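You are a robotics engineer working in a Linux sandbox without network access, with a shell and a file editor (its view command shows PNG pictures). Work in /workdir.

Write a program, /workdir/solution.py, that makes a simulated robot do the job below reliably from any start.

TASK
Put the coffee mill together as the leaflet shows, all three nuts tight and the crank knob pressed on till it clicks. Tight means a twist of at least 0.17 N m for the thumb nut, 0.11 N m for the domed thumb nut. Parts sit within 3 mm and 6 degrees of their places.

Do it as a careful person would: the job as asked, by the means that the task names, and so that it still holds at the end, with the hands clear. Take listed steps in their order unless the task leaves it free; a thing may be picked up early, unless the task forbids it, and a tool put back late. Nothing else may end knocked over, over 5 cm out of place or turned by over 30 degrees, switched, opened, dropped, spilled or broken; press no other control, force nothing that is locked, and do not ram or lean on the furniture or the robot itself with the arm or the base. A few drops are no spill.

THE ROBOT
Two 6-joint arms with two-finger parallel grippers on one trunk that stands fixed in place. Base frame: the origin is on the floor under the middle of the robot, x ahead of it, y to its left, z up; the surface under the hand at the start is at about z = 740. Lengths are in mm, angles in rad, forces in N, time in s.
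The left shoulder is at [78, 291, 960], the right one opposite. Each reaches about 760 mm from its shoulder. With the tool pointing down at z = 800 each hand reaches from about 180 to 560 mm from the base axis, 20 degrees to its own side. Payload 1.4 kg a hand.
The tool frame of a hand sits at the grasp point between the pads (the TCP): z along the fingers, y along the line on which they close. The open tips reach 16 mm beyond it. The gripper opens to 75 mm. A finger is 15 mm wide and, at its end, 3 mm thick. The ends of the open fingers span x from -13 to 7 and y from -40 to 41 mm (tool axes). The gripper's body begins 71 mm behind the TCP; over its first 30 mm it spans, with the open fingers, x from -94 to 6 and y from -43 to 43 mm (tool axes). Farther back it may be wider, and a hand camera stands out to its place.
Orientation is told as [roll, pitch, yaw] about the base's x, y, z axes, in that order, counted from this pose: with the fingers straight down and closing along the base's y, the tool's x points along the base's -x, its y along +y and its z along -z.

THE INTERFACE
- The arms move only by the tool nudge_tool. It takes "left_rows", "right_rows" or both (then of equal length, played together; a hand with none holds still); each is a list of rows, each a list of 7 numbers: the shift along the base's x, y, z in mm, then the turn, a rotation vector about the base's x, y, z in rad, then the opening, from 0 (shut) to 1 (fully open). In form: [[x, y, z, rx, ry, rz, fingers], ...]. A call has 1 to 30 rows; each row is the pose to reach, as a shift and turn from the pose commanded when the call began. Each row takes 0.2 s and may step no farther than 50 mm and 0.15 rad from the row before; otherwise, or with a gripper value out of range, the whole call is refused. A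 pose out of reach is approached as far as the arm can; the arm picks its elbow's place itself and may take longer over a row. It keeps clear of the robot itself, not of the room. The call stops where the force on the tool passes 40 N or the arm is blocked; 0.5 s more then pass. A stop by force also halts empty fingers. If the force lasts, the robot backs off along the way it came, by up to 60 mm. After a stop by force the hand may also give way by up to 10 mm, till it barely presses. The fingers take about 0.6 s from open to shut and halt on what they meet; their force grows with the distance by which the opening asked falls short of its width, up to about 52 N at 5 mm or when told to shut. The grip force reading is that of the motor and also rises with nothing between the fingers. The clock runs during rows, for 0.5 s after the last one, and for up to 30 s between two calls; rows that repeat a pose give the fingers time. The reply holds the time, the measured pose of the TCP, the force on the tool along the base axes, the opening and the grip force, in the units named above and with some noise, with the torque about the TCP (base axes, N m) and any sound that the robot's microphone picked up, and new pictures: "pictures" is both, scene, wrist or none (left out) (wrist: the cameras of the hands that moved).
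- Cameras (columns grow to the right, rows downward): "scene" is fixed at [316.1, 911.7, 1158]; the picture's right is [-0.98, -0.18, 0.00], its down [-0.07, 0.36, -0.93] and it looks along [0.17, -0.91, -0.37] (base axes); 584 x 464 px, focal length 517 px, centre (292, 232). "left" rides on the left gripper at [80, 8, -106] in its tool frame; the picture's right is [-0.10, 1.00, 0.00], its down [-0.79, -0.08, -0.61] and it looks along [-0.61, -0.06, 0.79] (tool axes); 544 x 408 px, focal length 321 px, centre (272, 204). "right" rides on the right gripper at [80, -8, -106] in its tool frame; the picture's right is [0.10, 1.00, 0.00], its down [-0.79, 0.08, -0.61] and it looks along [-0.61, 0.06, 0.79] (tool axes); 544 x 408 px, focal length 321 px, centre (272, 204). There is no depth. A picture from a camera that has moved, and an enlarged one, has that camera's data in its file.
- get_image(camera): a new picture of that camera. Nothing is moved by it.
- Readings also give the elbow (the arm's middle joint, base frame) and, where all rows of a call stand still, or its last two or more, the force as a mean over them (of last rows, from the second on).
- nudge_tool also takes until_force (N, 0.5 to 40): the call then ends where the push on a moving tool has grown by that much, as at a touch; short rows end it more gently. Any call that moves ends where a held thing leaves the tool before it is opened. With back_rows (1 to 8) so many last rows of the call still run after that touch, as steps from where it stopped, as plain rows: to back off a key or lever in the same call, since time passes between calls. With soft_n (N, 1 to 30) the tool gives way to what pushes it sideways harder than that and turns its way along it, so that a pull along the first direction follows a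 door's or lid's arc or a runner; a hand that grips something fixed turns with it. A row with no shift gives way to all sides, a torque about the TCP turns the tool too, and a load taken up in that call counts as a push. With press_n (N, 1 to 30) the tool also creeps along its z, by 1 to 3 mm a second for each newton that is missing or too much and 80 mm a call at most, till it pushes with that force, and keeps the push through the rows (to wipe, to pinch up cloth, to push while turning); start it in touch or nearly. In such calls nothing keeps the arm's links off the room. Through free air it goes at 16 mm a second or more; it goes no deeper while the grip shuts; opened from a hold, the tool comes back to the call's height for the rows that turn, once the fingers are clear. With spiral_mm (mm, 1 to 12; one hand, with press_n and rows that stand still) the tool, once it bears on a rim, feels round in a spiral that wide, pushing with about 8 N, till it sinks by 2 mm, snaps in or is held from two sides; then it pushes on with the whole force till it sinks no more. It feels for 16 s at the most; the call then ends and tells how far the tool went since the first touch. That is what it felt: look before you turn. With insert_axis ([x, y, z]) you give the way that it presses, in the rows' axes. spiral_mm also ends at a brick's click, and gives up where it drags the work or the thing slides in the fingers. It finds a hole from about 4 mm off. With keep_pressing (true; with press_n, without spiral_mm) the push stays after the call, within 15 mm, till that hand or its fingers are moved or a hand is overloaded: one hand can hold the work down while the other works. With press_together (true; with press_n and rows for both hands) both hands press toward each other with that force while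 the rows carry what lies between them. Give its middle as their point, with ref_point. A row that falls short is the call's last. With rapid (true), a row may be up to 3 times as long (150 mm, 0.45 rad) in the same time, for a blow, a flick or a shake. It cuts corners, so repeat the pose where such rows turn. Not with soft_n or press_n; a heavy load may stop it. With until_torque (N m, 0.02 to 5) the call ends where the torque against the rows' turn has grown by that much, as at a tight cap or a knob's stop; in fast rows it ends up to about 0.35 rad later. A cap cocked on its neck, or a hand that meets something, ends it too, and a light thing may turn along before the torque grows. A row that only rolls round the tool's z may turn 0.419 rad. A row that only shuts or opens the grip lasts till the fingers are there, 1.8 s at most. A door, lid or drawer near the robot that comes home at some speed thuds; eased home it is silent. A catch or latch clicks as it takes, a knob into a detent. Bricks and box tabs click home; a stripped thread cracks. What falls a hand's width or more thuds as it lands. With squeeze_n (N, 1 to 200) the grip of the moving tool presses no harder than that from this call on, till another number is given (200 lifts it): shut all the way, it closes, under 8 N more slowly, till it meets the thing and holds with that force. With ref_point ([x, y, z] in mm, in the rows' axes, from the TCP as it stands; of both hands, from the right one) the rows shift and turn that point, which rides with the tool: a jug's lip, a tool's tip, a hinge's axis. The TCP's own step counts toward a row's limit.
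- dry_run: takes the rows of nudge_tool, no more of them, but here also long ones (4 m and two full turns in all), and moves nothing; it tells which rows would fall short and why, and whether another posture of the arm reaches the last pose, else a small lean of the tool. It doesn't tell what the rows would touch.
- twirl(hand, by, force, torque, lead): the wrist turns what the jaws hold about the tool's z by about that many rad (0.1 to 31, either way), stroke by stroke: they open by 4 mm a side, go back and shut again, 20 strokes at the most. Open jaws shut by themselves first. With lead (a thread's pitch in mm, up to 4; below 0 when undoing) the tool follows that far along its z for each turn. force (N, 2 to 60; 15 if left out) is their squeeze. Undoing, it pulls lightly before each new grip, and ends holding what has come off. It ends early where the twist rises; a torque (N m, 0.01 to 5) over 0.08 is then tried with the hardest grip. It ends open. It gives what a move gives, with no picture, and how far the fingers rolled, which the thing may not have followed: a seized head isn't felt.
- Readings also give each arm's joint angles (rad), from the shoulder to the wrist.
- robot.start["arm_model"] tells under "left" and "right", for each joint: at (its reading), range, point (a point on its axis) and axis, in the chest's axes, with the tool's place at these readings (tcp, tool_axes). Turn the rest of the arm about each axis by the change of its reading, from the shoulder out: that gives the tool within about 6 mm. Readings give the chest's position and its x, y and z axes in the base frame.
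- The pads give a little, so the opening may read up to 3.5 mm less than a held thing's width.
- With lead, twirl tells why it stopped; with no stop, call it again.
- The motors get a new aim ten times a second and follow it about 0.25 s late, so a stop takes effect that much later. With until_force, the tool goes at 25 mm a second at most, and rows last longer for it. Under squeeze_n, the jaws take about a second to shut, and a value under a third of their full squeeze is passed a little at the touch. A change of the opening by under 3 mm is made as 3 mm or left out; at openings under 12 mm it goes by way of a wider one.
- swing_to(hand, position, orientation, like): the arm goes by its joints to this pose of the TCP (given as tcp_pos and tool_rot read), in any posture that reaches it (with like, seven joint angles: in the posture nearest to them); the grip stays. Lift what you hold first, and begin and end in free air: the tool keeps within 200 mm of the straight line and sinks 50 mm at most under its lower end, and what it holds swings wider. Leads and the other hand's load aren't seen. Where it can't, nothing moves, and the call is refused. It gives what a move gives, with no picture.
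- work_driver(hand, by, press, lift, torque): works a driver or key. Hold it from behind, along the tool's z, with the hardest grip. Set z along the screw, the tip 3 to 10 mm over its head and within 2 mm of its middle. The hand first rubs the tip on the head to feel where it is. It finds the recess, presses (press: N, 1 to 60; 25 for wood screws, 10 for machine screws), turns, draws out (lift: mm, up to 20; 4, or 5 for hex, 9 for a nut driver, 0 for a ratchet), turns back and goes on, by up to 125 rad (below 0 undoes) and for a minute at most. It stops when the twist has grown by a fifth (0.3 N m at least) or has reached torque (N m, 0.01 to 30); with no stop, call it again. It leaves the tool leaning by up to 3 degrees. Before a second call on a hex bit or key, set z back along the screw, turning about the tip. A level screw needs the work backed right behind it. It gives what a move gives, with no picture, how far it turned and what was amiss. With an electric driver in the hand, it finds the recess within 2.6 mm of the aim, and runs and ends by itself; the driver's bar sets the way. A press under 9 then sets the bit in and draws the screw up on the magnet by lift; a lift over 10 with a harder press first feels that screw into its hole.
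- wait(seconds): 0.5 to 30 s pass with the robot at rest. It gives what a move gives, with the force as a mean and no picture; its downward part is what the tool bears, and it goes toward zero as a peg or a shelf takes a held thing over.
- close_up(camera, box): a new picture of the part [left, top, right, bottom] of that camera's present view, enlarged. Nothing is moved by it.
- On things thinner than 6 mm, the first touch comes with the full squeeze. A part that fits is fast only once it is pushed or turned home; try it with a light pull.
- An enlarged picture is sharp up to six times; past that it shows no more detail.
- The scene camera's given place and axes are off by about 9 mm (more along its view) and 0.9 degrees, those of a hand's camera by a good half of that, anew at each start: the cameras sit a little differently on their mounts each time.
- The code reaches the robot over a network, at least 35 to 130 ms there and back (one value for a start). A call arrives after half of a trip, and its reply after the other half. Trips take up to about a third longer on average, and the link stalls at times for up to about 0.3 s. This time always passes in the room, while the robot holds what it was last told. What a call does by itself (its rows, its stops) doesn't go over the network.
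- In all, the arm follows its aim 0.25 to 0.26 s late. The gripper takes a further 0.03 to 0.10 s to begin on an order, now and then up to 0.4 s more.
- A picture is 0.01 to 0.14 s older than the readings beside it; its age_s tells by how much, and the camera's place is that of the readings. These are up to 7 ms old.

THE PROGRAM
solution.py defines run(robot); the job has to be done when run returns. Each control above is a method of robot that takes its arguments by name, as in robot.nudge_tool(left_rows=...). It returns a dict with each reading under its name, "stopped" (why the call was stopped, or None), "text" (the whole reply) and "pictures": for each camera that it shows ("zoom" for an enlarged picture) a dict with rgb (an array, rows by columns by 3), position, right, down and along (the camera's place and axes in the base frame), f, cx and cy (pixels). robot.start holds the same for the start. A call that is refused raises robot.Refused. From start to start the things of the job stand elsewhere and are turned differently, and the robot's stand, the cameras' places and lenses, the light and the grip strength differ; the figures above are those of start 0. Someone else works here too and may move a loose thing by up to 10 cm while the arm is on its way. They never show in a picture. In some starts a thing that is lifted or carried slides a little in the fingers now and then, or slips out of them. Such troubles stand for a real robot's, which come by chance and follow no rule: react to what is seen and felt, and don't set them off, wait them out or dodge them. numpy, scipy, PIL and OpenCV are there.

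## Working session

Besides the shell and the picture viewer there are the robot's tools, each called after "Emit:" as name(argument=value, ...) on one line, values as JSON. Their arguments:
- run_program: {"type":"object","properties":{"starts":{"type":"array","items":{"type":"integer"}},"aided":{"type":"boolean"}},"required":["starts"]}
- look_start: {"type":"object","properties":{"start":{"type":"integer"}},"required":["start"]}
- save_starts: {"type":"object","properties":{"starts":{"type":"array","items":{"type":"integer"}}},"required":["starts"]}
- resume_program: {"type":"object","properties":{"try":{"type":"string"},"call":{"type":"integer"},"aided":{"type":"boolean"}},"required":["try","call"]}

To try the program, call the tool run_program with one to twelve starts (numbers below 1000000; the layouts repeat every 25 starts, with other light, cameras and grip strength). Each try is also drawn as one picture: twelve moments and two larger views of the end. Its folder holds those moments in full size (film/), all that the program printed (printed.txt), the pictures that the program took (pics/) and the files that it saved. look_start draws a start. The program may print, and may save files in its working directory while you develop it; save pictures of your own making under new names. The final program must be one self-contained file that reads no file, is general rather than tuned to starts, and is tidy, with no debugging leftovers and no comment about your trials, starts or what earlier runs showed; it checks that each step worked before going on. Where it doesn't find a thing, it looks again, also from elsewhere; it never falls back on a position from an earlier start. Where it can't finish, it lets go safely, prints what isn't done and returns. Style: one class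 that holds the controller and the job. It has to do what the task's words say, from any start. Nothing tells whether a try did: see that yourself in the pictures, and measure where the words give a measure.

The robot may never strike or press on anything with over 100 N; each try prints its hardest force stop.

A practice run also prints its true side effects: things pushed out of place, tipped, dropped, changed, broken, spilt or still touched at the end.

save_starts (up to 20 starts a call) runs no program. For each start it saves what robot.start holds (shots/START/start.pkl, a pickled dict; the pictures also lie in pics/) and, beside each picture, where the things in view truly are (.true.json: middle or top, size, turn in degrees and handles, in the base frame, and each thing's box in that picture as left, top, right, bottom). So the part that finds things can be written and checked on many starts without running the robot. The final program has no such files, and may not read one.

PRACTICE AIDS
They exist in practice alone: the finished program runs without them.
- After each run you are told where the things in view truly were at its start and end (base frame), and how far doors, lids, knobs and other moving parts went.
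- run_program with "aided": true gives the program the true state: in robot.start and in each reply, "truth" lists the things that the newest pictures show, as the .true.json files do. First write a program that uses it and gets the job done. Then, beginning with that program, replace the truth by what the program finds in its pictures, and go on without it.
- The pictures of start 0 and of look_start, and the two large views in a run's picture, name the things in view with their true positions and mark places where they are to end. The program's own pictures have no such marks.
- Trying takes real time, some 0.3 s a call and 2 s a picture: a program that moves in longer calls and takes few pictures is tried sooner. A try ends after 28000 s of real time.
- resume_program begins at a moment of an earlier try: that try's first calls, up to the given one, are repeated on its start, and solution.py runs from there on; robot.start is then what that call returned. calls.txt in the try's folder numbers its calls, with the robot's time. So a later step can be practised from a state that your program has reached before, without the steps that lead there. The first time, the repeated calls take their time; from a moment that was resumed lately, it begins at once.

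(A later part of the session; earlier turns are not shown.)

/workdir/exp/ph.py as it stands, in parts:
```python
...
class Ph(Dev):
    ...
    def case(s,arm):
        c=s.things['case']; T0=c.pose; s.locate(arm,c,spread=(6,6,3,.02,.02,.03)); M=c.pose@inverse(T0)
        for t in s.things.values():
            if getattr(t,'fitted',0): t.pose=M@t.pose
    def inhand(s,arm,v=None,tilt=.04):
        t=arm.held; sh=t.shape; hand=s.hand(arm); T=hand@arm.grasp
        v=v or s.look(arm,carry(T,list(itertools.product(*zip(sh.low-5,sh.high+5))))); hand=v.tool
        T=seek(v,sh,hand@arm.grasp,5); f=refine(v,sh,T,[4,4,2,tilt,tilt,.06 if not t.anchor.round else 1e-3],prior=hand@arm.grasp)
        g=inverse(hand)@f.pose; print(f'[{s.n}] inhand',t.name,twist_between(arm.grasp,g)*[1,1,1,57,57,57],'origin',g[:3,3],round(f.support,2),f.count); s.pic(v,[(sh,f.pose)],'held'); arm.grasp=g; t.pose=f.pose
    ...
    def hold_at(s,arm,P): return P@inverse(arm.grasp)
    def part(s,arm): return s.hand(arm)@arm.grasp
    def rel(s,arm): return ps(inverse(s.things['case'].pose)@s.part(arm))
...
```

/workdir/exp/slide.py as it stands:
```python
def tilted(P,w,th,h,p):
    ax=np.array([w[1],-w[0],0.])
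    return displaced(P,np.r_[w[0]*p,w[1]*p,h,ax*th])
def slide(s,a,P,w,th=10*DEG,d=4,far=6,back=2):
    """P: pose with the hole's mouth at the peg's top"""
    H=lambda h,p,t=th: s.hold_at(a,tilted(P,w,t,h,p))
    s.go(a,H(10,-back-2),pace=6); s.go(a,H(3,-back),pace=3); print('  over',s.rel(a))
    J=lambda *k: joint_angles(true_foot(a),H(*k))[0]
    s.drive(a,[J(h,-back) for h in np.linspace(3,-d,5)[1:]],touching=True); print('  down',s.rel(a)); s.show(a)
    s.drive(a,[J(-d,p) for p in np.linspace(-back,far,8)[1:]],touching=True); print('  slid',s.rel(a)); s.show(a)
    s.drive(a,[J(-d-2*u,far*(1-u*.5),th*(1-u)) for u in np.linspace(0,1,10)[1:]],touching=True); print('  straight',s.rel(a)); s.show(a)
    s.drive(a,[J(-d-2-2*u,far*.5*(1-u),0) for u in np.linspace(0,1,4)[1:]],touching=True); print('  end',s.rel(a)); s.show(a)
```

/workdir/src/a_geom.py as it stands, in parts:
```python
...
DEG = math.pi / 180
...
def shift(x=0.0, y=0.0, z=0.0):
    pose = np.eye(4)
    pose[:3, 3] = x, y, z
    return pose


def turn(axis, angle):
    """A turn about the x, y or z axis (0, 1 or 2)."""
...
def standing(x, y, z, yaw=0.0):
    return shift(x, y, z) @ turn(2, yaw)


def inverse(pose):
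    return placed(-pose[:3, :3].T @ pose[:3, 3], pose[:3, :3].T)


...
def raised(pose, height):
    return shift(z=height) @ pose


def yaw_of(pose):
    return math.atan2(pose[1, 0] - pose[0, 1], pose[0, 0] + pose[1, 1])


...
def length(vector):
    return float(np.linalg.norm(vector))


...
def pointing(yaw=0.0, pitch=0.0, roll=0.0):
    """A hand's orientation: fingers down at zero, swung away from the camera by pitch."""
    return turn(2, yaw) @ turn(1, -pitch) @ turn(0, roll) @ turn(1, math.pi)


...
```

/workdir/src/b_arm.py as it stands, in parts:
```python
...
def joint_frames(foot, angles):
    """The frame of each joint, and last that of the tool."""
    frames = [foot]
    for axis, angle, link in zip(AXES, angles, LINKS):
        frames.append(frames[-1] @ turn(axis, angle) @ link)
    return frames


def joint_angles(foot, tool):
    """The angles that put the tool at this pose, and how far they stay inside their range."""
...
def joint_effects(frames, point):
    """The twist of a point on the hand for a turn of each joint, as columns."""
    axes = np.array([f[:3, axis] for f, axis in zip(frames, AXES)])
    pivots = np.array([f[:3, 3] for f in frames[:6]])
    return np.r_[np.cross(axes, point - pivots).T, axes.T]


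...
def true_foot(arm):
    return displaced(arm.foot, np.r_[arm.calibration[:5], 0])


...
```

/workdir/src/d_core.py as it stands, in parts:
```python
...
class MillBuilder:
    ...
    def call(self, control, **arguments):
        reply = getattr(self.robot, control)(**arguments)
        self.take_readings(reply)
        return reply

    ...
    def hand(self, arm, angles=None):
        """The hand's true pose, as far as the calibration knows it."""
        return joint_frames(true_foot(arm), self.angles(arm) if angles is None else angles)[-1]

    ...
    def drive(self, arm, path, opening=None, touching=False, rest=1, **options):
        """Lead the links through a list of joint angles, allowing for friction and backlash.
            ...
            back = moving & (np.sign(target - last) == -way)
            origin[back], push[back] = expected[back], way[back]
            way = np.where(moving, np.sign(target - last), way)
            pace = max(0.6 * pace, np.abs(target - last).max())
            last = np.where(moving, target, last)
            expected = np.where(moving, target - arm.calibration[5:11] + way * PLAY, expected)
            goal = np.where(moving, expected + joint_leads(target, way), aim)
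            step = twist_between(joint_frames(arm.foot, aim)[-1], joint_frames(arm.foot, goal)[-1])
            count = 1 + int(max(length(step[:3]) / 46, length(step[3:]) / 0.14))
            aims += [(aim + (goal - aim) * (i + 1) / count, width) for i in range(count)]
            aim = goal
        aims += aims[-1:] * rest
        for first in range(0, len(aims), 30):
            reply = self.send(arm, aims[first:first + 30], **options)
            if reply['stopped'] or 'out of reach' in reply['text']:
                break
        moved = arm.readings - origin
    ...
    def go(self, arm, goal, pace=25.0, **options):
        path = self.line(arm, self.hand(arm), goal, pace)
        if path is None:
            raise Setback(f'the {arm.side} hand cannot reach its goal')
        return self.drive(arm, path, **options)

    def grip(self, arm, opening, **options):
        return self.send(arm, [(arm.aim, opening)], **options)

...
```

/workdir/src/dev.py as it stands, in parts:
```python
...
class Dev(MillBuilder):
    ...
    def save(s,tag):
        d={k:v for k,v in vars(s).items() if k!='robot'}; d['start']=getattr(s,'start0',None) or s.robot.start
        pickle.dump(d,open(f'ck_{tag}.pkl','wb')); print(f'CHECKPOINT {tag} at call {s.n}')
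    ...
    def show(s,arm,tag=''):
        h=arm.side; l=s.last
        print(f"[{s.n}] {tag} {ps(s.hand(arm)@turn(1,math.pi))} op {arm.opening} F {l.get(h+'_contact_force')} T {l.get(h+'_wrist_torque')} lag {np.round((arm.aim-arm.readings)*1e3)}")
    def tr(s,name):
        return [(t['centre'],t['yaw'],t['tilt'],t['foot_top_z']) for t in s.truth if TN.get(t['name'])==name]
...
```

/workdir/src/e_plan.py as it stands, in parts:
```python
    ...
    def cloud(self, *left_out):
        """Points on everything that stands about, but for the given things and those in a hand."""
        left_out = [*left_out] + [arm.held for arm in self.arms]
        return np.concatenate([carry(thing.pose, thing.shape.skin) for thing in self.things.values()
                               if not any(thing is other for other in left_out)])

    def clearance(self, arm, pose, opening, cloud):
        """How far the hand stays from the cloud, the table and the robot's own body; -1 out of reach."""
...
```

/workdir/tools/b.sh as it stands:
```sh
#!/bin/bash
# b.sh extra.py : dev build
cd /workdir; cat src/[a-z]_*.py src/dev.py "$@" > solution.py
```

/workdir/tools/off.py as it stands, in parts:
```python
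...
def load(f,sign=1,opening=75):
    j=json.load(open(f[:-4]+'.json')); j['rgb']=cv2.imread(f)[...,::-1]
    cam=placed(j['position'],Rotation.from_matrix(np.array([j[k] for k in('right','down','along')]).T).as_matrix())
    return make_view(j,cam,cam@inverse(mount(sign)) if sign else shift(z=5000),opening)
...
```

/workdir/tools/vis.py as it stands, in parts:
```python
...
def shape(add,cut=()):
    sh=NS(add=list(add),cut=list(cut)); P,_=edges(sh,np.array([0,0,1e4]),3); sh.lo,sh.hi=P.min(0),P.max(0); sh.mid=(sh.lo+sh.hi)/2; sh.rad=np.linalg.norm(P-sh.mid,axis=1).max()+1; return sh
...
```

```bash
cd /workdir
cat > exp/p11.py <<'E'
def torques(s,a):
    l=s.last; h=a.side; fr=joint_frames(a.foot,a.readings); J=joint_effects(fr,fr[-1][:3,3]); J[:3]/=1000
    return J.T@np.r_[l.get(h+'_mean force',l[h+'_contact_force']),l[h+'_wrist_torque']]
def run(robot):
    s=Ph.load(robot,'/workdir/runs/027_start15/ck_nutover.pkl'); L,R=s.arms; T=s.things; case=T['case']; a=L; seat=s.seat; t=a.held
    at=lambda h,d=(0,0): s.hold_at(a,shift(*d)@case.pose@raised(seat,h))
    for k in range(5):
        s.case(a); s.inhand(a)
        w=s.hand(a)[:2,1]; w=w/length(w)
        slide(s,a,case.pose@raised(seat,14),w,th=10*DEG,back=3,far=8)
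        if (inverse(case.pose)@s.part(a))[2,3]<102.5: break
        s.go(a,at(35),pace=4); s.go(a,at(28),pace=4)
    s.go(a,at(1),pace=2,touching=True,pictures='wrist'); print(s.rel(a),s.tr('nut')); s.save('nuton')
    H=s.hand(a); c=s.part(a)[:3,3]; z=H[2,3]; cl=s.cloud(t)
    def pose(y,z): return standing(c[0],c[1],z,y)@shift(1.7)@pointing()
    ys=np.arange(-180,180,5)*DEG; ok=[y for y in ys if s.clearance(a,pose(y,z-6),34,cl)>4]; print(np.round(np.array(ok)/DEG))
    y=yaw_of(H@turn(1,math.pi)); hi=lo=y
    while s.clearance(a,pose(hi+.05,z-6),34,cl)>4 and hi<y+4: hi+=.05
    while s.clearance(a,pose(lo-.05,z-6),34,cl)>4 and lo>y-4: lo-=.05
    print('range',lo/DEG,hi/DEG)
    def arc(y0,y1,z0,z1):
        n=2+int(abs(y1-y0)/.12); return [joint_angles(true_foot(a),pose(y0+(y1-y0)*u,z0+(z1-z0)*u))[0] for u in np.linspace(0,1,n)[1:]]
    for k in range(14):
        s.grip(a,0,squeeze_n=12); z=s.hand(a)[2,3]
        s.drive(a,arc(y,lo,z-2,z-3),touching=True,rest=2,pictures='wrist'); s.show(a,f'stroke {k} {(y-lo)/DEG:.0f}'); print('   tau',torques(s,a),'sq',s.last['left_grasp_force'],s.tr('nut')[-1],s.tr('case'),s.last['time_s'])
        z=s.hand(a)[2,3]; s.grip(a,34); s.drive(a,arc(lo,hi,z,z),opening=34); y=hi; s.show(a,'back')
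E
tools/b.sh exp/ph.py exp/slide.py exp/p11.py
```

```text
(no output)
```

Emit:
resume_program(try="027_start15", call=70, aided=true)

```text
start 15: the program ran to its end; ended at 284 s after 65 calls; force stops 0; side effects: cm hopper is still touched; picture: runs/028_start15/film.png
truly, at the start (base frame, mm): coffee mill case middle [403.0, 215.0, 794.0], turned -95.0 degrees; mill drawer middle [371.0, 45.0, 763.0], turned 80.0 degrees; grinding ring middle [530.0, 189.0, 752.0], turned 108.0 degrees; spindle middle [540.0, -4.0, 813.0], turned -69.0 degrees; hopper middle [543.0, 479.0, 760.0], turned -166.0 degrees; hopper lid middle [304.0, 375.0, 751.0], turned -161.0 degrees; bush middle [563.0, 85.0, 745.0], turned 85.0 degrees; setting wheel middle [254.0, 221.0, 744.0], turned -103.0 degrees; crank middle [233.0, 494.0, 750.0], turned 94.0 degrees; washer middle [492.0, -23.0, 774.0], turned -69.0 degrees; thumb nut middle [572.0, 265.0, 752.0], turned 134.0 degrees; thumb nut middle [287.0, 130.0, 752.0], turned 139.0 degrees; domed thumb nut middle [227.0, 63.0, 751.0], turned -16.0 degrees; crank knob middle [478.0, 75.0, 757.0], turned -169.0 degrees; bamboo peg middle [315.0, -105.0, 790.0], turned -90.0 degrees; bamboo peg middle [315.0, -149.0, 790.0], turned -90.0 degrees
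truly, at the end (base frame, mm): coffee mill case middle [403.0, 211.0, 794.0], turned -95.0 degrees; mill drawer middle [371.0, 45.0, 763.0], turned 80.0 degrees; grinding ring middle [403.0, 211.0, 830.0], turned -169.0 degrees; spindle middle [403.0, 211.0, 865.0], turned -9.0 degrees; hopper middle [404.0, 211.0, 850.0], turned 85.0 degrees; hopper lid middle [304.0, 375.0, 751.0], turned -161.0 degrees; bush middle [563.0, 85.0, 745.0], turned 85.0 degrees; crank middle [233.0, 494.0, 750.0], turned 94.0 degrees; washer middle [490.0, -22.0, 774.0], turned -68.0 degrees; thumb nut middle [572.0, 265.0, 752.0], turned 134.0 degrees; thumb nut middle [356.0, 267.0, 848.0], turned -52.0 degrees; domed thumb nut middle [227.0, 63.0, 751.0], turned -16.0 degrees; crank knob middle [478.0, 75.0, 757.0], turned -169.0 degrees; bamboo rail middle [265.0, -355.0, 751.0], turned -90.0 degrees; bamboo rail middle [323.0, -355.0, 751.0], turned -90.0 degrees; spindle block middle [516.0, -12.0, 756.0], turned -68.0 degrees
tau [ 0.25  0.63  2.06  1.46  0.21 -0.  ] sq 8.8 ([355.0, 270.0, 850.0], 115.0, 0, [838.0, 862.0]) [([403.0, 214.0, 794.0], -94.0, 0, [740.0, 848.0])] 224.4
[115] back (342.5,272.3,850.2 yaw 117.2 tilt -0.1,0.1) op 33.6 F [5.1, 1.0, 0.8] T [-0.03, -0.01, -0.07] lag [ -4. -13.  13. -12.  13.   8.]
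[117] stroke 9 109 (345.6,271.0,849.4 yaw 9.7 tilt 0.2,0.1) op 21.0 F [-6.7, 0.6, 0.7] T [0.1, 0.06, 0.12] lag [ -6.  12.  -4.  -4.  -4. -24.]
   tau [0.24 0.69 2.32 1.63 0.2  0.03] sq 13.3 ([355.0, 269.0, 849.0], 10.0, 0, [837.0, 861.0]) [([403.0, 213.0, 794.0], -94.0, 0, [740.0, 848.0])] 235.3
[119] back (343.4,273.2,849.9 yaw 117.1 tilt -0.4,0.1) op 34.0 F [5.7, 1.4, 0.2] T [0.03, 0.06, -0.03] lag [ -7. -15.  11.  -5.  15.  13.]
[121] stroke 10 109 (346.8,270.6,849.0 yaw 9.7 tilt -0.2,-0.1) op 20.6 F [-5.0, 1.3, 0.7] T [0.11, 0.13, 0.11] lag [ -3.  13.  -5.   3.  -8. -27.]
   tau [0.31 0.72 1.99 1.38 0.25 0.02] sq 9.2 ([355.0, 268.0, 849.0], -95.0, 0, [837.0, 861.0]) [([403.0, 212.0, 794.0], -95.0, 0, [740.0, 848.0])] 246.1
[123] back (344.0,272.4,850.3 yaw 117.3 tilt -0.1,0.1) op 33.6 F [5.5, 2.1, -0.7] T [-0.05, 0.01, -0.07] lag [ -4. -18.  18. -13.  13.   6.]
[125] stroke 11 109 (346.5,270.5,849.1 yaw 10.2 tilt -0.2,0.1) op 21.0 F [-4.7, 0.0, 0.2] T [0.24, 0.15, 0.17] lag [ -6.  15.  -8.   5.  -5. -34.]
   tau [0.13 0.83 2.14 1.46 0.25 0.11] sq 11.9 ([355.0, 268.0, 849.0], 159.0, 0, [837.0, 861.0]) [([403.0, 212.0, 794.0], -95.0, 0, [740.0, 848.0])] 257.0
[127] back (343.7,272.9,850.2 yaw 117.2 tilt -0.2,0.1) op 34.0 F [5.6, 2.0, -0.3] T [-0.05, -0.02, -0.07] lag [ -6. -16.  16. -10.  17.  11.]
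[129] stroke 12 109 (347.6,270.3,849.0 yaw 9.7 tilt -0.4,0.5) op 21.0 F [-5.0, 1.0, 1.5] T [0.08, 0.09, 0.11] lag [ -8.  15.  -7.   8.   2. -24.]
   tau [0.   0.41 1.69 1.29 0.04 0.07] sq 9.2 ([356.0, 268.0, 848.0], 55.0, 0, [836.0, 860.0]) [([403.0, 211.0, 794.0], -95.0, 0, [740.0, 848.0])] 267.9
[131] back (344.7,273.6,850.1 yaw 117.0 tilt -0.5,0.2) op 34.0 F [4.5, 1.6, 0.9] T [-0.04, 0.01, -0.04] lag [ -9. -17.  16.  -6.  18.  16.]
[133] stroke 13 109 (348.1,270.2,849.1 yaw 9.9 tilt -0.5,0.3) op 21.4 F [-5.0, -0.3, 0.4] T [0.13, 0.09, 0.08] lag [ -6.  15.  -5.   8.  -3. -29.]
   tau [0.07 0.34 1.76 1.41 0.14 0.02] sq 13.3 ([356.0, 267.0, 848.0], -52.0, 0, [836.0, 860.0]) [([403.0, 211.0, 794.0], -95.0, 0, [740.0, 848.0])] 278.7
[135] back (343.1,273.2,850.1 yaw 117.1 tilt -0.2,0.1) op 34.4 F [5.1, 1.1, 0.6] T [0.01, 0.03, -0.08] lag [ -6. -16.  15. -11.  14.  13.]
```

```bash
cd /workdir && cat runs/028_start15/printed.txt | cut -c1-220
```

```text
[71] locate case (392.0,214.6,742.3 yaw -94.3 tilt 0.3,0.3) moved [-1.43 -2.3   1.3 ] 0.72 394
[72] inhand nut2 [ 0.18  0.05 -0.2  -0.28  0.1   0.  ] origin [ 1.75 -0.25 28.47] 0.95 194
  over (-49.3,-49.8,109.3 yaw -14.9 tilt 8.5,5.1)
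  down (-50.0,-50.3,104.5 yaw -14.8 tilt 8.6,4.8)
[75]  (349.7,265.3,874.8 yaw 25.8 tilt 4.3,-8.9) op 20.4 F [-1.4, -0.5, 3.4] T [-0.04, 0.02, 0.05] lag [  5.  18.  14. -11.   9.  -8.]
  slid (-55.3,-54.2,103.2 yaw -14.7 tilt 8.3,4.6)
[76]  (346.1,271.0,873.4 yaw 26.0 tilt 4.1,-8.6) op 20.4 F [6.9, -5.1, -0.9] T [0.04, 0.02, 0.1] lag [ 15. -23.  17.  -7.  21. -18.]
  straight (-53.7,-53.5,101.3 yaw -14.9 tilt -0.1,0.3)
[77]  (344.8,273.7,871.9 yaw 25.9 tilt 0.5,0.1) op 20.4 F [7.3, -2.3, -0.8] T [0.06, 0.04, 0.03] lag [ 12. -29.  23. -18.  -5. -14.]
  end (-53.0,-53.3,99.3 yaw -14.9 tilt -0.1,0.0)
[78]  (344.8,272.9,869.9 yaw 25.8 tilt 0.2,0.1) op 20.4 F [-6.0, 0.7, -1.5] T [-0.05, -0.06, -0.04] lag [ -9.  16. -17. -11.  10.   8.]
(-53.1,-53.2,96.9 yaw -14.9 tilt 0.1,-0.0) [([355.0, 272.0, 852.0], -110.0, 0, [840.0, 864.0])]
CHECKPOINT nuton at call 79
[-125. -120. -115. -110.   10.   15.   20.   25.   30.   35.   40.   45.   50.   55.   60.   65.   70.   75.   80.   85.   90.   95.  100.  105.  110.  115.]
range 8.62254256479989 117.48452363965636
[81] stroke 0 17 (344.7,272.6,867.4 yaw 9.1 tilt 0.4,-0.2) op 20.8 F [-6.8, 1.2, 0.2] T [0.0, 0.01, 0.07] lag [ -7.  13.  -2. -10. -11. -14.]
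   tau [ 0.55  0.63  2.33  1.64  0.31 -0.07] sq 14.7 ([355.0, 272.0, 852.0], -127.0, 0, [840.0, 864.0]) [([403.0, 216.0, 794.0], -95.0, 0, [740.0, 848.0])] 137.2
[83] back (342.0,274.2,867.3 yaw 117.2 tilt 0.3,-0.2) op 33.8 F [5.6, 3.5, -0.7] T [-0.06, 0.06, -0.07] lag [ -7. -20.  16. -15.   6.  11.]
[85] stroke 1 109 (345.5,273.0,865.2 yaw 9.5 tilt 0.0,-0.3) op 21.2 F [-5.9, 1.8, 0.2] T [0.07, 0.06, 0.1] lag [ -8.  14.  -9.   3. -15. -20.]
   tau [ 0.39  0.67  2.3   1.64  0.27 -0.01] sq 13.7 ([355.0, 272.0, 852.0], 125.0, 0, [840.0, 864.0]) [([403.0, 216.0, 794.0], -95.0, 0, [740.0, 848.0])] 148.1
[87] back (342.1,273.6,865.4 yaw 117.2 tilt -0.1,-0.2) op 34.2 F [5.4, 1.3, -0.1] T [-0.06, 0.05, -0.09] lag [ -5. -14.  11. -10.   6.   9.]
[89] stroke 2 109 (344.4,273.3,863.8 yaw 9.3 tilt 0.1,-0.1) op 21.0 F [-6.7, 1.9, 0.6] T [0.15, 0.0, 0.1] lag [-10.  16. -12.   1.  -9. -14.]
   tau [ 0.38  0.61  2.24  1.58  0.34 -0.01] sq 10.0 ([355.0, 272.0, 851.0], 23.0, 0, [839.0, 863.0]) [([403.0, 216.0, 794.0], -95.0, 0, [740.0, 848.0])] 159.1
[91] back (340.7,273.8,862.8 yaw 117.1 tilt 0.3,-0.2) op 34.0 F [4.6, 1.4, -0.8] T [-0.06, 0.03, -0.04] lag [ -6. -17.  10. -11.   6.  13.]
[93] stroke 3 109 (345.7,273.2,860.5 yaw 9.4 tilt 0.0,-0.4) op 21.4 F [-7.2, 2.2, 0.0] T [0.04, 0.07, 0.06] lag [ -8.  13.  -9.   3. -13. -18.]
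   tau [ 0.47  0.72  2.27  1.57  0.3  -0.06] sq 15.5 ([355.0, 272.0, 851.0], -86.0, 0, [839.0, 863.0]) [([402.0, 216.0, 794.0], -95.0, 0, [740.0, 848.0])] 170.1
[95] back (341.4,273.6,860.0 yaw 117.2 tilt 0.2,-0.2) op 34.4 F [6.0, 2.2, -0.1] T [-0.09, 0.07, -0.07] lag [ -5. -16.  11. -11.   6.   9.]
[97] stroke 4 109 (343.6,272.8,858.5 yaw 9.3 tilt 0.6,-0.3) op 21.0 F [-5.5, 1.8, 0.2] T [0.0, 0.09, 0.09] lag [ -7.  12.  -8.  -5. -10. -16.]
   tau [ 0.55  0.75  2.27  1.56  0.29 -0.04] sq 9.7 ([355.0, 271.0, 851.0], 174.0, 0, [839.0, 863.0]) [([402.0, 215.0, 794.0], -95.0, 0, [740.0, 848.0])] 181.2
[99] back (342.6,273.6,858.5 yaw 117.2 tilt 0.3,-0.1) op 34.0 F [6.0, 2.6, -1.4] T [-0.05, 0.09, -0.05] lag [ -5. -21.  18. -15.   7.  10.]
[101] stroke 5 109 (344.7,273.0,855.7 yaw 9.3 tilt 0.1,-0.3) op 21.6 F [-5.7, 1.2, -0.3] T [0.09, 0.08, 0.08] lag [ -8.  15. -11.   2. -12. -17.]
   tau [ 0.36  0.83  2.41  1.63  0.28 -0.03] sq 13.5 ([355.0, 271.0, 850.0], 66.0, 0, [838.0, 862.0]) [([402.0, 215.0, 794.0], -95.0, 0, [740.0, 848.0])] 192.0
[103] back (342.4,274.5,855.6 yaw 117.1 tilt 0.1,-0.1) op 34.4 F [5.7, 2.4, -1.1] T [-0.02, 0.05, -0.07] lag [-10. -19.  15. -12.   8.  16.]
[105] stroke 6 109 (344.7,272.9,853.0 yaw 9.3 tilt 0.2,-0.2) op 21.2 F [-6.0, 1.9, -0.4] T [0.11, 0.01, 0.09] lag [ -8.  15. -11.   1. -10. -16.]
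   tau [ 0.45  0.58  2.16  1.53  0.34 -0.03] sq 9.1 ([355.0, 271.0, 850.0], -36.0, 0, [838.0, 862.0]) [([402.0, 215.0, 794.0], -95.0, 0, [740.0, 848.0])] 202.7
[107] back (342.1,274.8,851.9 yaw 117.2 tilt 0.2,-0.2) op 34.0 F [5.9, 1.6, -0.6] T [0.03, 0.07, -0.04] lag [ -9. -20.  13.  -9.   6.  13.]
[109] stroke 7 109 (346.7,272.8,849.5 yaw 9.5 tilt -0.0,-0.3) op 21.0 F [-5.7, 1.3, 0.7] T [0.1, 0.02, 0.09] lag [ -7.  10.  -4.   2. -13. -21.]
   tau [ 0.37  0.87  2.49  1.62  0.3  -0.02] sq 10.9 ([355.0, 271.0, 850.0], -144.0, 0, [838.0, 862.0]) [([403.0, 215.0, 794.0], -95.0, 0, [740.0, 848.0])] 213.5
[111] back (342.6,272.0,850.2 yaw 117.3 tilt -0.3,0.1) op 34.0 F [5.9, 1.6, -0.6] T [-0.02, 0.06, -0.06] lag [ -2. -12.   9.  -7.  11.   5.]
[113] stroke 8 109 (345.0,271.7,849.1 yaw 9.4 tilt -0.1,0.1) op 20.6 F [-4.1, 1.1, 0.6] T [0.08, 0.08, 0.08] lag [ -7.  18. -12.   3.  -6. -19.]
   tau [ 0.25  0.63  2.06  1.46  0.21 -0.  ] sq 8.8 ([355.0, 270.0, 850.0], 115.0, 0, [838.0, 862.0]) [([403.0, 214.0, 794.0], -94.0, 0, [740.0, 848.0])] 224.4
[115] back (342.5,272.3,850.2 yaw 117.2 tilt -0.1,0.1) op 33.6 F [5.1, 1.0, 0.8] T [-0.03, -0.01, -0.07] lag [ -4. -13.  13. -12.  13.   8.]
[117] stroke 9 109 (345.6,271.0,849.4 yaw 9.7 tilt 0.2,0.1) op 21.0 F [-6.7, 0.6, 0.7] T [0.1, 0.06, 0.12] lag [ -6.  12.  -4.  -4.  -4. -24.]
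   tau [0.24 0.69 2.32 1.63 0.2  0.03] sq 13.3 ([355.0, 269.0, 849.0], 10.0, 0, [837.0, 861.0]) [([403.0, 213.0, 794.0], -94.0, 0, [740.0, 848.0])] 235.3
[119] back (343.4,273.2,849.9 yaw 117.1 tilt -0.4,0.1) op 34.0 F [5.7, 1.4, 0.2] T [0.03, 0.06, -0.03] lag [ -7. -15.  11.  -5.  15.  13.]
[121] stroke 10 109 (346.8,270.6,849.0 yaw 9.7 tilt -0.2,-0.1) op 20.6 F [-5.0, 1.3, 0.7] T [0.11, 0.13, 0.11] lag [ -3.  13.  -5.   3.  -8. -27.]
   tau [0.31 0.72 1.99 1.38 0.25 0.02] sq 9.2 ([355.0, 268.0, 849.0], -95.0, 0, [837.0, 861.0]) [([403.0, 212.0, 794.0], -95.0, 0, [740.0, 848.0])] 246.1
[123] back (344.0,272.4,850.3 yaw 117.3 tilt -0.1,0.1) op 33.6 F [5.5, 2.1, -0.7] T [-0.05, 0.01, -0.07] lag [ -4. -18.  18. -13.  13.   6.]
[125] stroke 11 109 (346.5,270.5,849.1 yaw 10.2 tilt -0.2,0.1) op 21.0 F [-4.7, 0.0, 0.2] T [0.24, 0.15, 0.17] lag [ -6.  15.  -8.   5.  -5. -34.]
   tau [0.13 0.83 2.14 1.46 0.25 0.11] sq 11.9 ([355.0, 268.0, 849.0], 159.0, 0, [837.0, 861.0]) [([403.0, 212.0, 794.0], -95.0, 0, [740.0, 848.0])] 257.0
[127] back (343.7,272.9,850.2 yaw 117.2 tilt -0.2,0.1) op 34.0 F [5.6, 2.0, -0.3] T [-0.05, -0.02, -0.07] lag [ -6. -16.  16. -10.  17.  11.]
[129] stroke 12 109 (347.6,270.3,849.0 yaw 9.7 tilt -0.4,0.5) op 21.0 F [-5.0, 1.0, 1.5] T [0.08, 0.09, 0.11] lag [ -8.  15.  -7.   8.   2. -24.]
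   tau [0.   0.41 1.69 1.29 0.04 0.07] sq 9.2 ([356.0, 268.0, 848.0], 55.0, 0, [836.0, 860.0]) [([403.0, 211.0, 794.0], -95.0, 0, [740.0, 848.0])] 267.9
[131] back (344.7,273.6,850.1 yaw 117.0 tilt -0.5,0.2) op 34.0 F [4.5, 1.6, 0.9] T [-0.04, 0.01, -0.04] lag [ -9. -17.  16.  -6.  18.  16.]
[133] stroke 13 109 (348.1,270.2,849.1 yaw 9.9 tilt -0.5,0.3) op 21.4 F [-5.0, -0.3, 0.4] T [0.13, 0.09, 0.08] lag [ -6.  15.  -5.   8.  -3. -29.]
   tau [0.07 0.34 1.76 1.41 0.14 0.02] sq 13.3 ([356.0, 267.0, 848.0], -52.0, 0, [836.0, 860.0]) [([403.0, 211.0, 794.0], -95.0, 0, [740.0, 848.0])] 278.7
[135] back (343.1,273.2,850.1 yaw 117.1 tilt -0.2,0.1) op 34.4 F [5.1, 1.1, 0.6] T [0.01, 0.03, -0.08] lag [ -6. -16.  15. -11.  14.  13.]
```

```bash
cd /workdir
python - <<'E'
p='/workdir/src/d_core.py'; s=open(p).read()
s=s.replace("count = 1 + int(max(length(step[:3]) / 46, length(step[3:]) / 0.14))","count = 1 + int(max(length(step[:3]) / 46, length(step[3:]) / 0.14) / (3 if options.get('rapid') else 1))")
open(p,'w').write(s)
E
cat > exp/p12.py <<'E'
def run(robot):
    s=Ph.load(robot,'/workdir/runs/028_start15/ck_nuton.pkl'); L,R=s.arms; T=s.things; case=T['case']; a=L; seat=s.seat; t=a.held
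    s.call('get_image',camera='left'); print(s.tr('nut'))
    H=s.hand(a); c=s.part(a)[:3,3]; z=H[2,3]+1
    def pose(y,z): return standing(c[0],c[1],z,y)@shift(1.7)@pointing()
    y=yaw_of(H@turn(1,math.pi)); lo,hi=9*DEG,115*DEG
    def arc(y0,y1,z0,z1,st=.25):
        n=2+int(abs(y1-y0)/st); return [joint_angles(true_foot(a),pose(y0+(y1-y0)*u,z0+(z1-z0)*u))[0] for u in np.linspace(0,1,n)[1:]]
    tot=0; hits=0
    for k in range(30):
        s.grip(a,0,squeeze_n=10); zz=z-min(tot/6.28,6.5)
        s.drive(a,arc(y,lo,zz-1,zz-1.3),touching=True,rest=2,rapid=True,pictures='wrist' if k%4==0 or k>18 else 'none'); tot+=y-lo; s.show(a,f'stroke {k} {tot/6.28:.1f}'); print('   sq',s.last['left_grasp_force'],s.tr('nut')[-1:],s.tr('case'),s.last['time_s'])
        hits+=s.last['left_wrist_torque'][2]>.16
        s.grip(a,32); s.drive(a,arc(lo,hi,zz,zz),opening=32,rapid=True); y=hi
        if hits>=2: break
    s.save('rundown')
    for sq in (8,12,16,22,30,200):
        s.grip(a,0,squeeze_n=sq); print('SQUEEZE',sq)
        for k in range(5):
            s.drive(a,arc(y,y-.05,zz,zz,.02),touching=True,rest=3,pictures='wrist' if k==4 else 'none'); y-=.05; s.show(a)
        print(s.tr('nut')[-1:],s.tr('case'),s.last['left_grasp_force']); s.grip(a,32)
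E
tools/b.sh exp/ph.py exp/slide.py exp/p12.py
```

```text
(no output)
```

Emit:
resume_program(try="028_start15", call=79, aided=true)

```text
start 15: the program ran to its end; ended at 424 s after 163 calls; force stops 0; side effects: none; picture: runs/029_start15/film.png
truly, at the start (base frame, mm): coffee mill case middle [403.0, 215.0, 794.0], turned -95.0 degrees; mill drawer middle [371.0, 45.0, 763.0], turned 80.0 degrees; grinding ring middle [530.0, 189.0, 752.0], turned 108.0 degrees; spindle middle [540.0, -4.0, 813.0], turned -69.0 degrees; hopper middle [543.0, 479.0, 760.0], turned -166.0 degrees; hopper lid middle [304.0, 375.0, 751.0], turned -161.0 degrees; bush middle [563.0, 85.0, 745.0], turned 85.0 degrees; setting wheel middle [254.0, 221.0, 744.0], turned -103.0 degrees; crank middle [233.0, 494.0, 750.0], turned 94.0 degrees; washer middle [492.0, -23.0, 774.0], turned -69.0 degrees; thumb nut middle [572.0, 265.0, 752.0], turned 134.0 degrees; thumb nut middle [287.0, 130.0, 752.0], turned 139.0 degrees; domed thumb nut middle [227.0, 63.0, 751.0], turned -16.0 degrees; crank knob middle [478.0, 75.0, 757.0], turned -169.0 degrees; bamboo peg middle [315.0, -105.0, 790.0], turned -90.0 degrees; bamboo peg middle [315.0, -149.0, 790.0], turned -90.0 degrees
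truly, at the end (base frame, mm): coffee mill case middle [404.0, 216.0, 794.0], turned -96.0 degrees; mill drawer middle [371.0, 45.0, 763.0], turned 80.0 degrees; grinding ring middle [403.0, 216.0, 830.0], turned -170.0 degrees; spindle middle [403.0, 216.0, 865.0], turned -10.0 degrees; hopper middle [403.0, 216.0, 850.0], turned 84.0 degrees; hopper lid middle [304.0, 375.0, 751.0], turned -161.0 degrees; bush middle [563.0, 85.0, 745.0], turned 85.0 degrees; crank middle [233.0, 494.0, 750.0], turned 94.0 degrees; washer middle [490.0, -22.0, 774.0], turned -68.0 degrees; thumb nut middle [572.0, 265.0, 752.0], turned 134.0 degrees; thumb nut middle [357.0, 273.0, 846.0], turned -139.0 degrees; domed thumb nut middle [227.0, 63.0, 751.0], turned -16.0 degrees; crank knob middle [478.0, 75.0, 757.0], turned -169.0 degrees; bamboo rail middle [265.0, -355.0, 751.0], turned -90.0 degrees; bamboo rail middle [323.0, -355.0, 751.0], turned -90.0 degrees; spindle block middle [516.0, -12.0, 756.0], turned -68.0 degrees
4.]
[([355.0, 272.0, 846.0], -128.0, 0, [834.0, 858.0])] [([403.0, 215.0, 794.0], -95.0, 0, [740.0, 848.0])] 13.5
SQUEEZE 22
[223]  (344.8,274.1,863.7 yaw 70.6 tilt 0.1,-0.1) op 20.8 F [-5.5, 1.6, -0.1] T [0.02, 0.06, 0.11] lag [ -9.  14.  -9.  -0. -11. -28.]
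[224]  (344.5,274.4,863.6 yaw 68.0 tilt -0.0,-0.0) op 20.8 F [-5.3, 1.4, -0.2] T [-0.06, 0.01, 0.15] lag [-11.  18. -14.   4.  -7. -31.]
[225]  (344.5,274.2,863.5 yaw 65.5 tilt 0.2,0.1) op 20.8 F [-6.0, 0.6, -0.5] T [0.04, 0.04, 0.21] lag [-12.  15. -11.  -0.  -5. -37.]
[226]  (344.9,274.5,863.8 yaw 63.0 tilt 0.1,0.1) op 20.8 F [-5.4, 0.1, -0.3] T [-0.02, 0.12, 0.21] lag [-14.  16. -12.   1.  13. -40.]
[227]  (345.0,273.9,863.8 yaw 60.0 tilt 0.4,0.0) op 20.8 F [-6.4, 1.9, -0.5] T [-0.09, 0.01, 0.26] lag [-11.  13.  -7.  -5.   9. -42.]
[([355.0, 272.0, 846.0], -129.0, 0, [834.0, 858.0])] [([403.0, 215.0, 794.0], -95.0, 0, [740.0, 848.0])] 18.0
SQUEEZE 30
[230]  (344.6,273.1,863.6 yaw 57.3 tilt 0.4,-0.1) op 20.8 F [-6.5, 1.7, -0.2] T [0.05, 0.04, 0.29] lag [ -8.  13.  -8.  -5. -13. -47.]
[231]  (344.6,273.7,863.4 yaw 54.2 tilt 0.5,-0.1) op 20.8 F [-6.9, 0.6, 0.0] T [0.12, 0.01, 0.25] lag [-10.  11.  -6.  -6.  -9. -42.]
[232]  (345.0,274.0,863.4 yaw 51.6 tilt 0.5,-0.0) op 21.0 F [-7.3, 1.2, 0.7] T [0.09, 0.02, 0.23] lag [-12.  10.  -6.  -5.  -7. -43.]
[233]  (344.6,273.6,863.3 yaw 48.5 tilt 0.3,0.1) op 21.0 F [-6.2, 0.3, -0.4] T [0.08, 0.0, 0.18] lag [-12.  14. -11.  -1.  -6. -39.]
[234]  (344.4,272.8,863.5 yaw 45.1 tilt 0.5,0.0) op 20.8 F [-7.5, 1.3, 0.3] T [-0.11, -0.17, 0.18] lag [ -8.  10.  -6.  -6.  10. -33.]
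[([355.0, 272.0, 846.0], -131.0, 0, [834.0, 858.0])] [([403.0, 215.0, 794.0], -95.0, 0, [740.0, 848.0])] 28.2
SQUEEZE 200
[237]  (344.3,272.8,863.5 yaw 43.5 tilt 0.4,0.1) op 20.6 F [-7.0, 1.5, -0.4] T [-0.14, -0.12, 0.34] lag [-11.  15. -12.  -3.  10. -53.]
[238]  (344.9,273.3,863.5 yaw 40.8 tilt 0.5,-0.0) op 20.6 F [-7.4, 0.7, 0.1] T [-0.09, -0.11, 0.35] lag [-13.  13.  -8.  -4.   9. -55.]
[239]  (345.9,274.1,863.4 yaw 38.3 tilt 0.5,-0.0) op 20.6 F [-7.7, 0.9, -0.6] T [0.0, -0.08, 0.37] lag [-16.   9.  -4.  -6.  -9. -57.]
[240]  (345.9,274.2,863.3 yaw 35.6 tilt 0.3,-0.0) op 20.6 F [-7.4, 1.0, 0.3] T [0.06, -0.02, 0.44] lag [-17.  12.  -8.  -1.  -8. -59.]
[241]  (345.6,273.9,863.2 yaw 32.5 tilt 0.2,-0.0) op 20.4 F [-6.2, 1.7, 0.4] T [0.02, 0.05, 0.4] lag [-16.  14. -11.   1.  -8. -56.]
[([357.0, 273.0, 846.0], -139.0, 0, [834.0, 858.0])] [([404.0, 216.0, 794.0], -96.0, 0, [740.0, 848.0])] 58.2
```

```bash
cd /workdir && cat runs/029_start15/printed.txt | cut -c1-190 | head -60
```

```text
[([572.0, 265.0, 752.0], 134.0, 0, [740.0, 764.0]), ([355.0, 272.0, 852.0], -110.0, 0, [840.0, 864.0])]
[82] stroke 0 0.0 (344.2,272.5,867.4 yaw 9.4 tilt 0.4,-0.2) op 20.8 F [-7.9, 0.8, -0.1] T [0.15, -0.05, 0.07] lag [ -6.  10. -10.   1. -13. -12.]
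   sq 12.0 [([355.0, 272.0, 852.0], -126.0, 0, [840.0, 864.0])] [([403.0, 216.0, 794.0], -95.0, 0, [740.0, 848.0])] 136.7
[86] stroke 1 0.3 (344.1,272.6,867.7 yaw 9.8 tilt 0.2,-0.3) op 21.6 F [-6.0, 1.0, -0.1] T [0.1, -0.03, 0.08] lag [ -7.  14. -13.   3. -14. -19.]
   sq 9.3 [([355.0, 272.0, 852.0], 130.0, 0, [840.0, 864.0])] [([403.0, 216.0, 794.0], -95.0, 0, [740.0, 848.0])] 144.0
[90] stroke 2 0.6 (344.6,272.7,866.6 yaw 9.8 tilt 0.3,-0.3) op 20.8 F [-5.9, 1.1, -0.5] T [0.09, 0.01, 0.08] lag [ -7.  10. -11.   4. -14. -19.]
   sq 13.1 [([355.0, 272.0, 851.0], 25.0, 0, [839.0, 863.0])] [([402.0, 216.0, 794.0], -95.0, 0, [740.0, 848.0])] 151.9
[94] stroke 3 0.9 (345.4,272.8,866.2 yaw 9.8 tilt 0.2,-0.2) op 21.6 F [-4.4, 1.4, 0.5] T [0.09, 0.04, 0.06] lag [ -8.   9. -10.   7. -12. -19.]
   sq 8.9 [([355.0, 272.0, 851.0], -78.0, 0, [839.0, 863.0])] [([402.0, 216.0, 794.0], -95.0, 0, [740.0, 848.0])] 159.2
[98] stroke 4 1.2 (344.3,273.0,866.2 yaw 9.8 tilt 0.4,-0.3) op 20.8 F [-6.1, 2.7, 0.2] T [0.07, 0.03, 0.11] lag [ -8.  10. -11.   2. -11. -19.]
   sq 11.7 [([354.0, 272.0, 851.0], 176.0, 0, [839.0, 863.0])] [([402.0, 216.0, 794.0], -95.0, 0, [740.0, 848.0])] 167.4
[102] stroke 5 1.5 (343.9,272.8,865.5 yaw 9.8 tilt 0.7,-0.3) op 21.6 F [-6.4, 1.1, 0.0] T [0.1, 0.08, 0.07] lag [ -8.   6.  -9.  -1. -10. -19.]
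   sq 9.1 [([355.0, 272.0, 850.0], 73.0, 0, [838.0, 862.0])] [([402.0, 216.0, 794.0], -95.0, 0, [740.0, 848.0])] 174.8
[106] stroke 6 1.8 (344.4,272.9,865.6 yaw 9.7 tilt 0.2,-0.2) op 20.8 F [-6.3, 0.5, 0.2] T [0.14, 0.02, 0.1] lag [ -8.  13. -14.   7. -12. -17.]
   sq 11.9 [([355.0, 272.0, 850.0], -34.0, 0, [838.0, 862.0])] [([402.0, 216.0, 794.0], -95.0, 0, [740.0, 848.0])] 182.7
[110] stroke 7 2.1 (344.7,272.0,865.7 yaw 9.8 tilt 0.3,-0.1) op 21.2 F [-7.7, 1.6, 0.0] T [0.08, -0.09, 0.08] lag [ -6.  10. -10.   2. -14. -20.]
   sq 13.7 [([355.0, 272.0, 850.0], -138.0, 0, [838.0, 862.0])] [([402.0, 216.0, 794.0], -95.0, 0, [740.0, 848.0])] 190.0
[114] stroke 8 2.4 (344.3,272.6,864.9 yaw 9.9 tilt 0.4,-0.2) op 20.8 F [-7.6, 2.5, 0.0] T [0.13, -0.11, 0.1] lag [ -8.  10. -11.   3. -11. -21.]
   sq 12.1 [([354.0, 271.0, 850.0], 116.0, 0, [838.0, 862.0])] [([402.0, 216.0, 794.0], -94.0, 0, [740.0, 848.0])] 197.9
[118] stroke 9 2.7 (344.5,272.4,864.0 yaw 10.2 tilt 0.3,-0.3) op 21.2 F [-5.9, 1.3, 0.3] T [0.07, 0.03, 0.09] lag [ -7.   9. -13.   6. -15. -26.]
   sq 13.5 [([354.0, 271.0, 849.0], 12.0, 0, [837.0, 861.0])] [([402.0, 216.0, 794.0], -94.0, 0, [740.0, 848.0])] 205.2
[122] stroke 10 3.0 (345.4,272.6,864.0 yaw 10.1 tilt 0.2,-0.2) op 20.8 F [-6.2, 0.6, 0.0] T [0.14, -0.01, 0.13] lag [ -8.   9. -11.   7. -12. -23.]
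   sq 11.8 [([355.0, 272.0, 849.0], -94.0, 0, [837.0, 861.0])] [([402.0, 216.0, 794.0], -95.0, 0, [740.0, 848.0])] 213.1
[126] stroke 11 3.3 (344.7,273.0,864.2 yaw 10.2 tilt 0.4,-0.3) op 21.6 F [-6.0, 2.5, 0.9] T [0.11, 0.03, 0.08] lag [ -9.   9.  -9.   2. -12. -25.]
   sq 8.8 [([355.0, 272.0, 849.0], 163.0, 0, [837.0, 861.0])] [([402.0, 216.0, 794.0], -95.0, 0, [740.0, 848.0])] 220.4
[130] stroke 12 3.6 (344.7,272.0,864.2 yaw 10.1 tilt 0.3,-0.3) op 21.0 F [-7.0, 1.4, 0.5] T [0.1, 0.02, 0.06] lag [ -6.  10.  -9.   2. -17. -25.]
   sq 9.8 [([355.0, 272.0, 848.0], 57.0, 0, [836.0, 860.0])] [([402.0, 216.0, 794.0], -95.0, 0, [740.0, 848.0])] 227.8
[134] stroke 13 3.9 (344.3,273.1,864.0 yaw 9.9 tilt 0.4,-0.3) op 21.2 F [-6.3, 1.6, 0.0] T [0.07, -0.01, 0.07] lag [ -9.  11. -10.   1. -11. -20.]
   sq 13.2 [([355.0, 272.0, 848.0], -47.0, 0, [836.0, 860.0])] [([402.0, 216.0, 794.0], -95.0, 0, [740.0, 848.0])] 235.3
[138] stroke 14 4.2 (344.8,272.2,863.6 yaw 10.2 tilt 0.1,-0.2) op 21.0 F [-5.4, 0.7, 0.0] T [0.12, 0.01, 0.09] lag [ -7.  13. -13.   6. -13. -25.]
   sq 9.1 [([355.0, 271.0, 848.0], -153.0, 0, [836.0, 860.0])] [([402.0, 215.0, 794.0], -95.0, 0, [740.0, 848.0])] 242.8
[142] stroke 15 4.5 (344.5,272.4,861.8 yaw 9.9 tilt 0.5,-0.2) op 21.2 F [-6.6, 1.9, 0.2] T [0.09, 0.0, 0.12] lag [ -7.   5. -11.   4. -11. -22.]
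   sq 13.3 [([355.0, 271.0, 848.0], 103.0, 0, [836.0, 860.0])] [([402.0, 215.0, 794.0], -95.0, 0, [740.0, 848.0])] 250.0
[146] stroke 16 4.8 (344.9,272.1,862.3 yaw 9.9 tilt 0.2,-0.2) op 21.0 F [-7.0, 1.8, -0.9] T [0.12, -0.01, 0.08] lag [ -6.  10. -13.   7. -14. -23.]
   sq 10.1 [([355.0, 271.0, 847.0], -2.0, 0, [835.0, 859.0])] [([402.0, 215.0, 794.0], -95.0, 0, [740.0, 848.0])] 257.4
[150] stroke 17 5.1 (344.4,272.1,862.5 yaw 10.1 tilt 0.5,-0.2) op 21.6 F [-6.4, 1.6, 0.0] T [0.11, -0.03, 0.09] lag [ -6.   8.  -9.   0. -13. -24.]
   sq 8.1 [([355.0, 271.0, 847.0], -105.0, 0, [835.0, 859.0])] [([402.0, 215.0, 794.0], -95.0, 0, [740.0, 848.0])] 264.5
[154] stroke 18 5.3 (344.6,272.8,861.5 yaw 10.2 tilt 0.2,-0.0) op 21.0 F [-5.8, 0.6, 0.3] T [0.03, 0.01, 0.07] lag [-10.  11. -14.   8.  -7. -22.]
   sq 9.2 [([355.0, 271.0, 847.0], 148.0, 0, [835.0, 859.0])] [([402.0, 215.0, 794.0], -95.0, 0, [740.0, 848.0])] 271.9
[158] stroke 19 5.6 (345.2,272.3,861.8 yaw 10.2 tilt 0.3,-0.1) op 21.2 F [-4.8, 1.3, 0.2] T [0.11, 0.02, 0.08] lag [ -8.   9.  -9.   3. -12. -25.]
   sq 12.6 [([355.0, 271.0, 846.0], 45.0, 0, [834.0, 858.0])] [([402.0, 215.0, 794.0], -95.0, 0, [740.0, 848.0])] 279.8
[162] stroke 20 5.9 (345.5,272.4,861.0 yaw 10.1 tilt 0.3,-0.2) op 21.0 F [-4.5, 2.2, -0.6] T [0.12, -0.01, 0.12] lag [ -8.   7.  -9.   5. -12. -23.]
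   sq 9.8 [([355.0, 271.0, 846.0], -62.0, 0, [834.0, 858.0])] [([402.0, 215.0, 794.0], -95.0, 0, [740.0, 848.0])] 287.2
[166] stroke 21 6.2 (343.6,272.6,860.9 yaw 10.6 tilt 0.8,-0.3) op 21.2 F [-6.6, 0.9, -1.1] T [0.06, 0.0, 0.18] lag [ -9.   6.  -8.  -3. -10. -31.]
   sq 8.2 [([355.0, 271.0, 846.0], -122.0, 0, [834.0, 858.0])] [([402.0, 215.0, 794.0], -95.0, 0, [740.0, 848.0])] 294.5
[170] stroke 22 6.5 (341.0,272.1,861.3 yaw 10.6 tilt 1.0,0.1) op 21.2 F [-6.8, 0.0, -0.5] T [0.06, 0.04, 0.12] lag [-10.  12. -15.  -7.  -4. -30.]
   sq 6.4 [([355.0, 271.0, 846.0], -122.0, 0, [834.0, 858.0])] [([402.0, 215.0, 794.0], -95.0, 0, [740.0, 848.0])] 301.7
[174] stroke 23 6.8 (341.4,272.4,861.4 yaw 10.6 tilt 1.2,0.2) op 21.2 F [-5.3, 0.4, 0.6] T [0.07, 0.07, 0.14] lag [-12.   8.  -9. -12.  -2. -28.]
   sq 8.9 [([355.0, 271.0, 846.0], -123.0, 0, [834.0, 858.0])] [([402.0, 215.0, 794.0], -94.0, 0, [740.0, 848.0])] 309.0
[178] stroke 24 7.1 (342.0,272.3,861.6 yaw 10.5 tilt 1.0,-0.0) op 21.2 F [-5.1, 1.3, -0.2] T [0.1, 0.04, 0.16] lag [ -9.  10.  -9. -11.  -6. -28.]
   sq 6.6 [([355.0, 271.0, 846.0], -123.0, 0, [834.0, 858.0])] [([402.0, 215.0, 794.0], -95.0, 0, [740.0, 848.0])] 316.2
[182] stroke 25 7.4 (339.5,271.9,861.2 yaw 10.7 tilt 1.6,0.0) op 21.2 F [-7.4, 0.8, 0.3] T [0.09, 0.05, 0.14] lag [ -9.   8. -10. -18.  -4. -33.]
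   sq 7.6 [([355.0, 271.0, 846.0], -125.0, 0, [834.0, 858.0])] [([403.0, 215.0, 794.0], -95.0, 0, [740.0, 848.0])] 323.5
[186] stroke 26 7.7 (341.0,272.2,861.7 yaw 10.4 tilt 1.3,0.1) op 21.2 F [-7.0, 0.7, 0.2] T [0.03, 0.06, 0.09] lag [-10.  10.  -9. -14.  -4. -26.]
   sq 7.9 [([355.0, 271.0, 846.0], -126.0, 0, [834.0, 858.0])] [([403.0, 215.0, 794.0], -95.0, 0, [740.0, 848.0])] 330.9
[190] stroke 27 8.0 (341.2,272.6,861.9 yaw 10.4 tilt 1.3,-0.0) op 21.2 F [-7.0, 1.5, 0.8] T [0.02, -0.05, 0.08] lag [-10.   9.  -8. -15.  -5. -26.]
   sq 5.9 [([355.0, 271.0, 846.0], -126.0, 0, [834.0, 858.0])] [([403.0, 215.0, 794.0], -95.0, 0, [740.0, 848.0])] 338.3
[194] stroke 28 8.3 (341.7,272.4,861.3 yaw 10.5 tilt 1.3,0.1) op 21.2 F [-7.6, 1.6, -0.3] T [0.08, -0.08, 0.1] lag [-11.   7.  -7. -13.  -4. -27.]
   sq 7.9 [([355.0, 272.0, 846.0], -126.0, 0, [834.0, 858.0])] [([403.0, 215.0, 794.0], -95.0, 0, [740.0, 848.0])] 345.8
[198] stroke 29 8.6 (341.3,272.5,861.7 yaw 10.5 tilt 1.2,-0.2) op 21.2 F [-7.3, 1.0, 0.5] T [0.05, 0.05, 0.1] lag [ -9.   9.  -8. -14.  -9. -29.]
```

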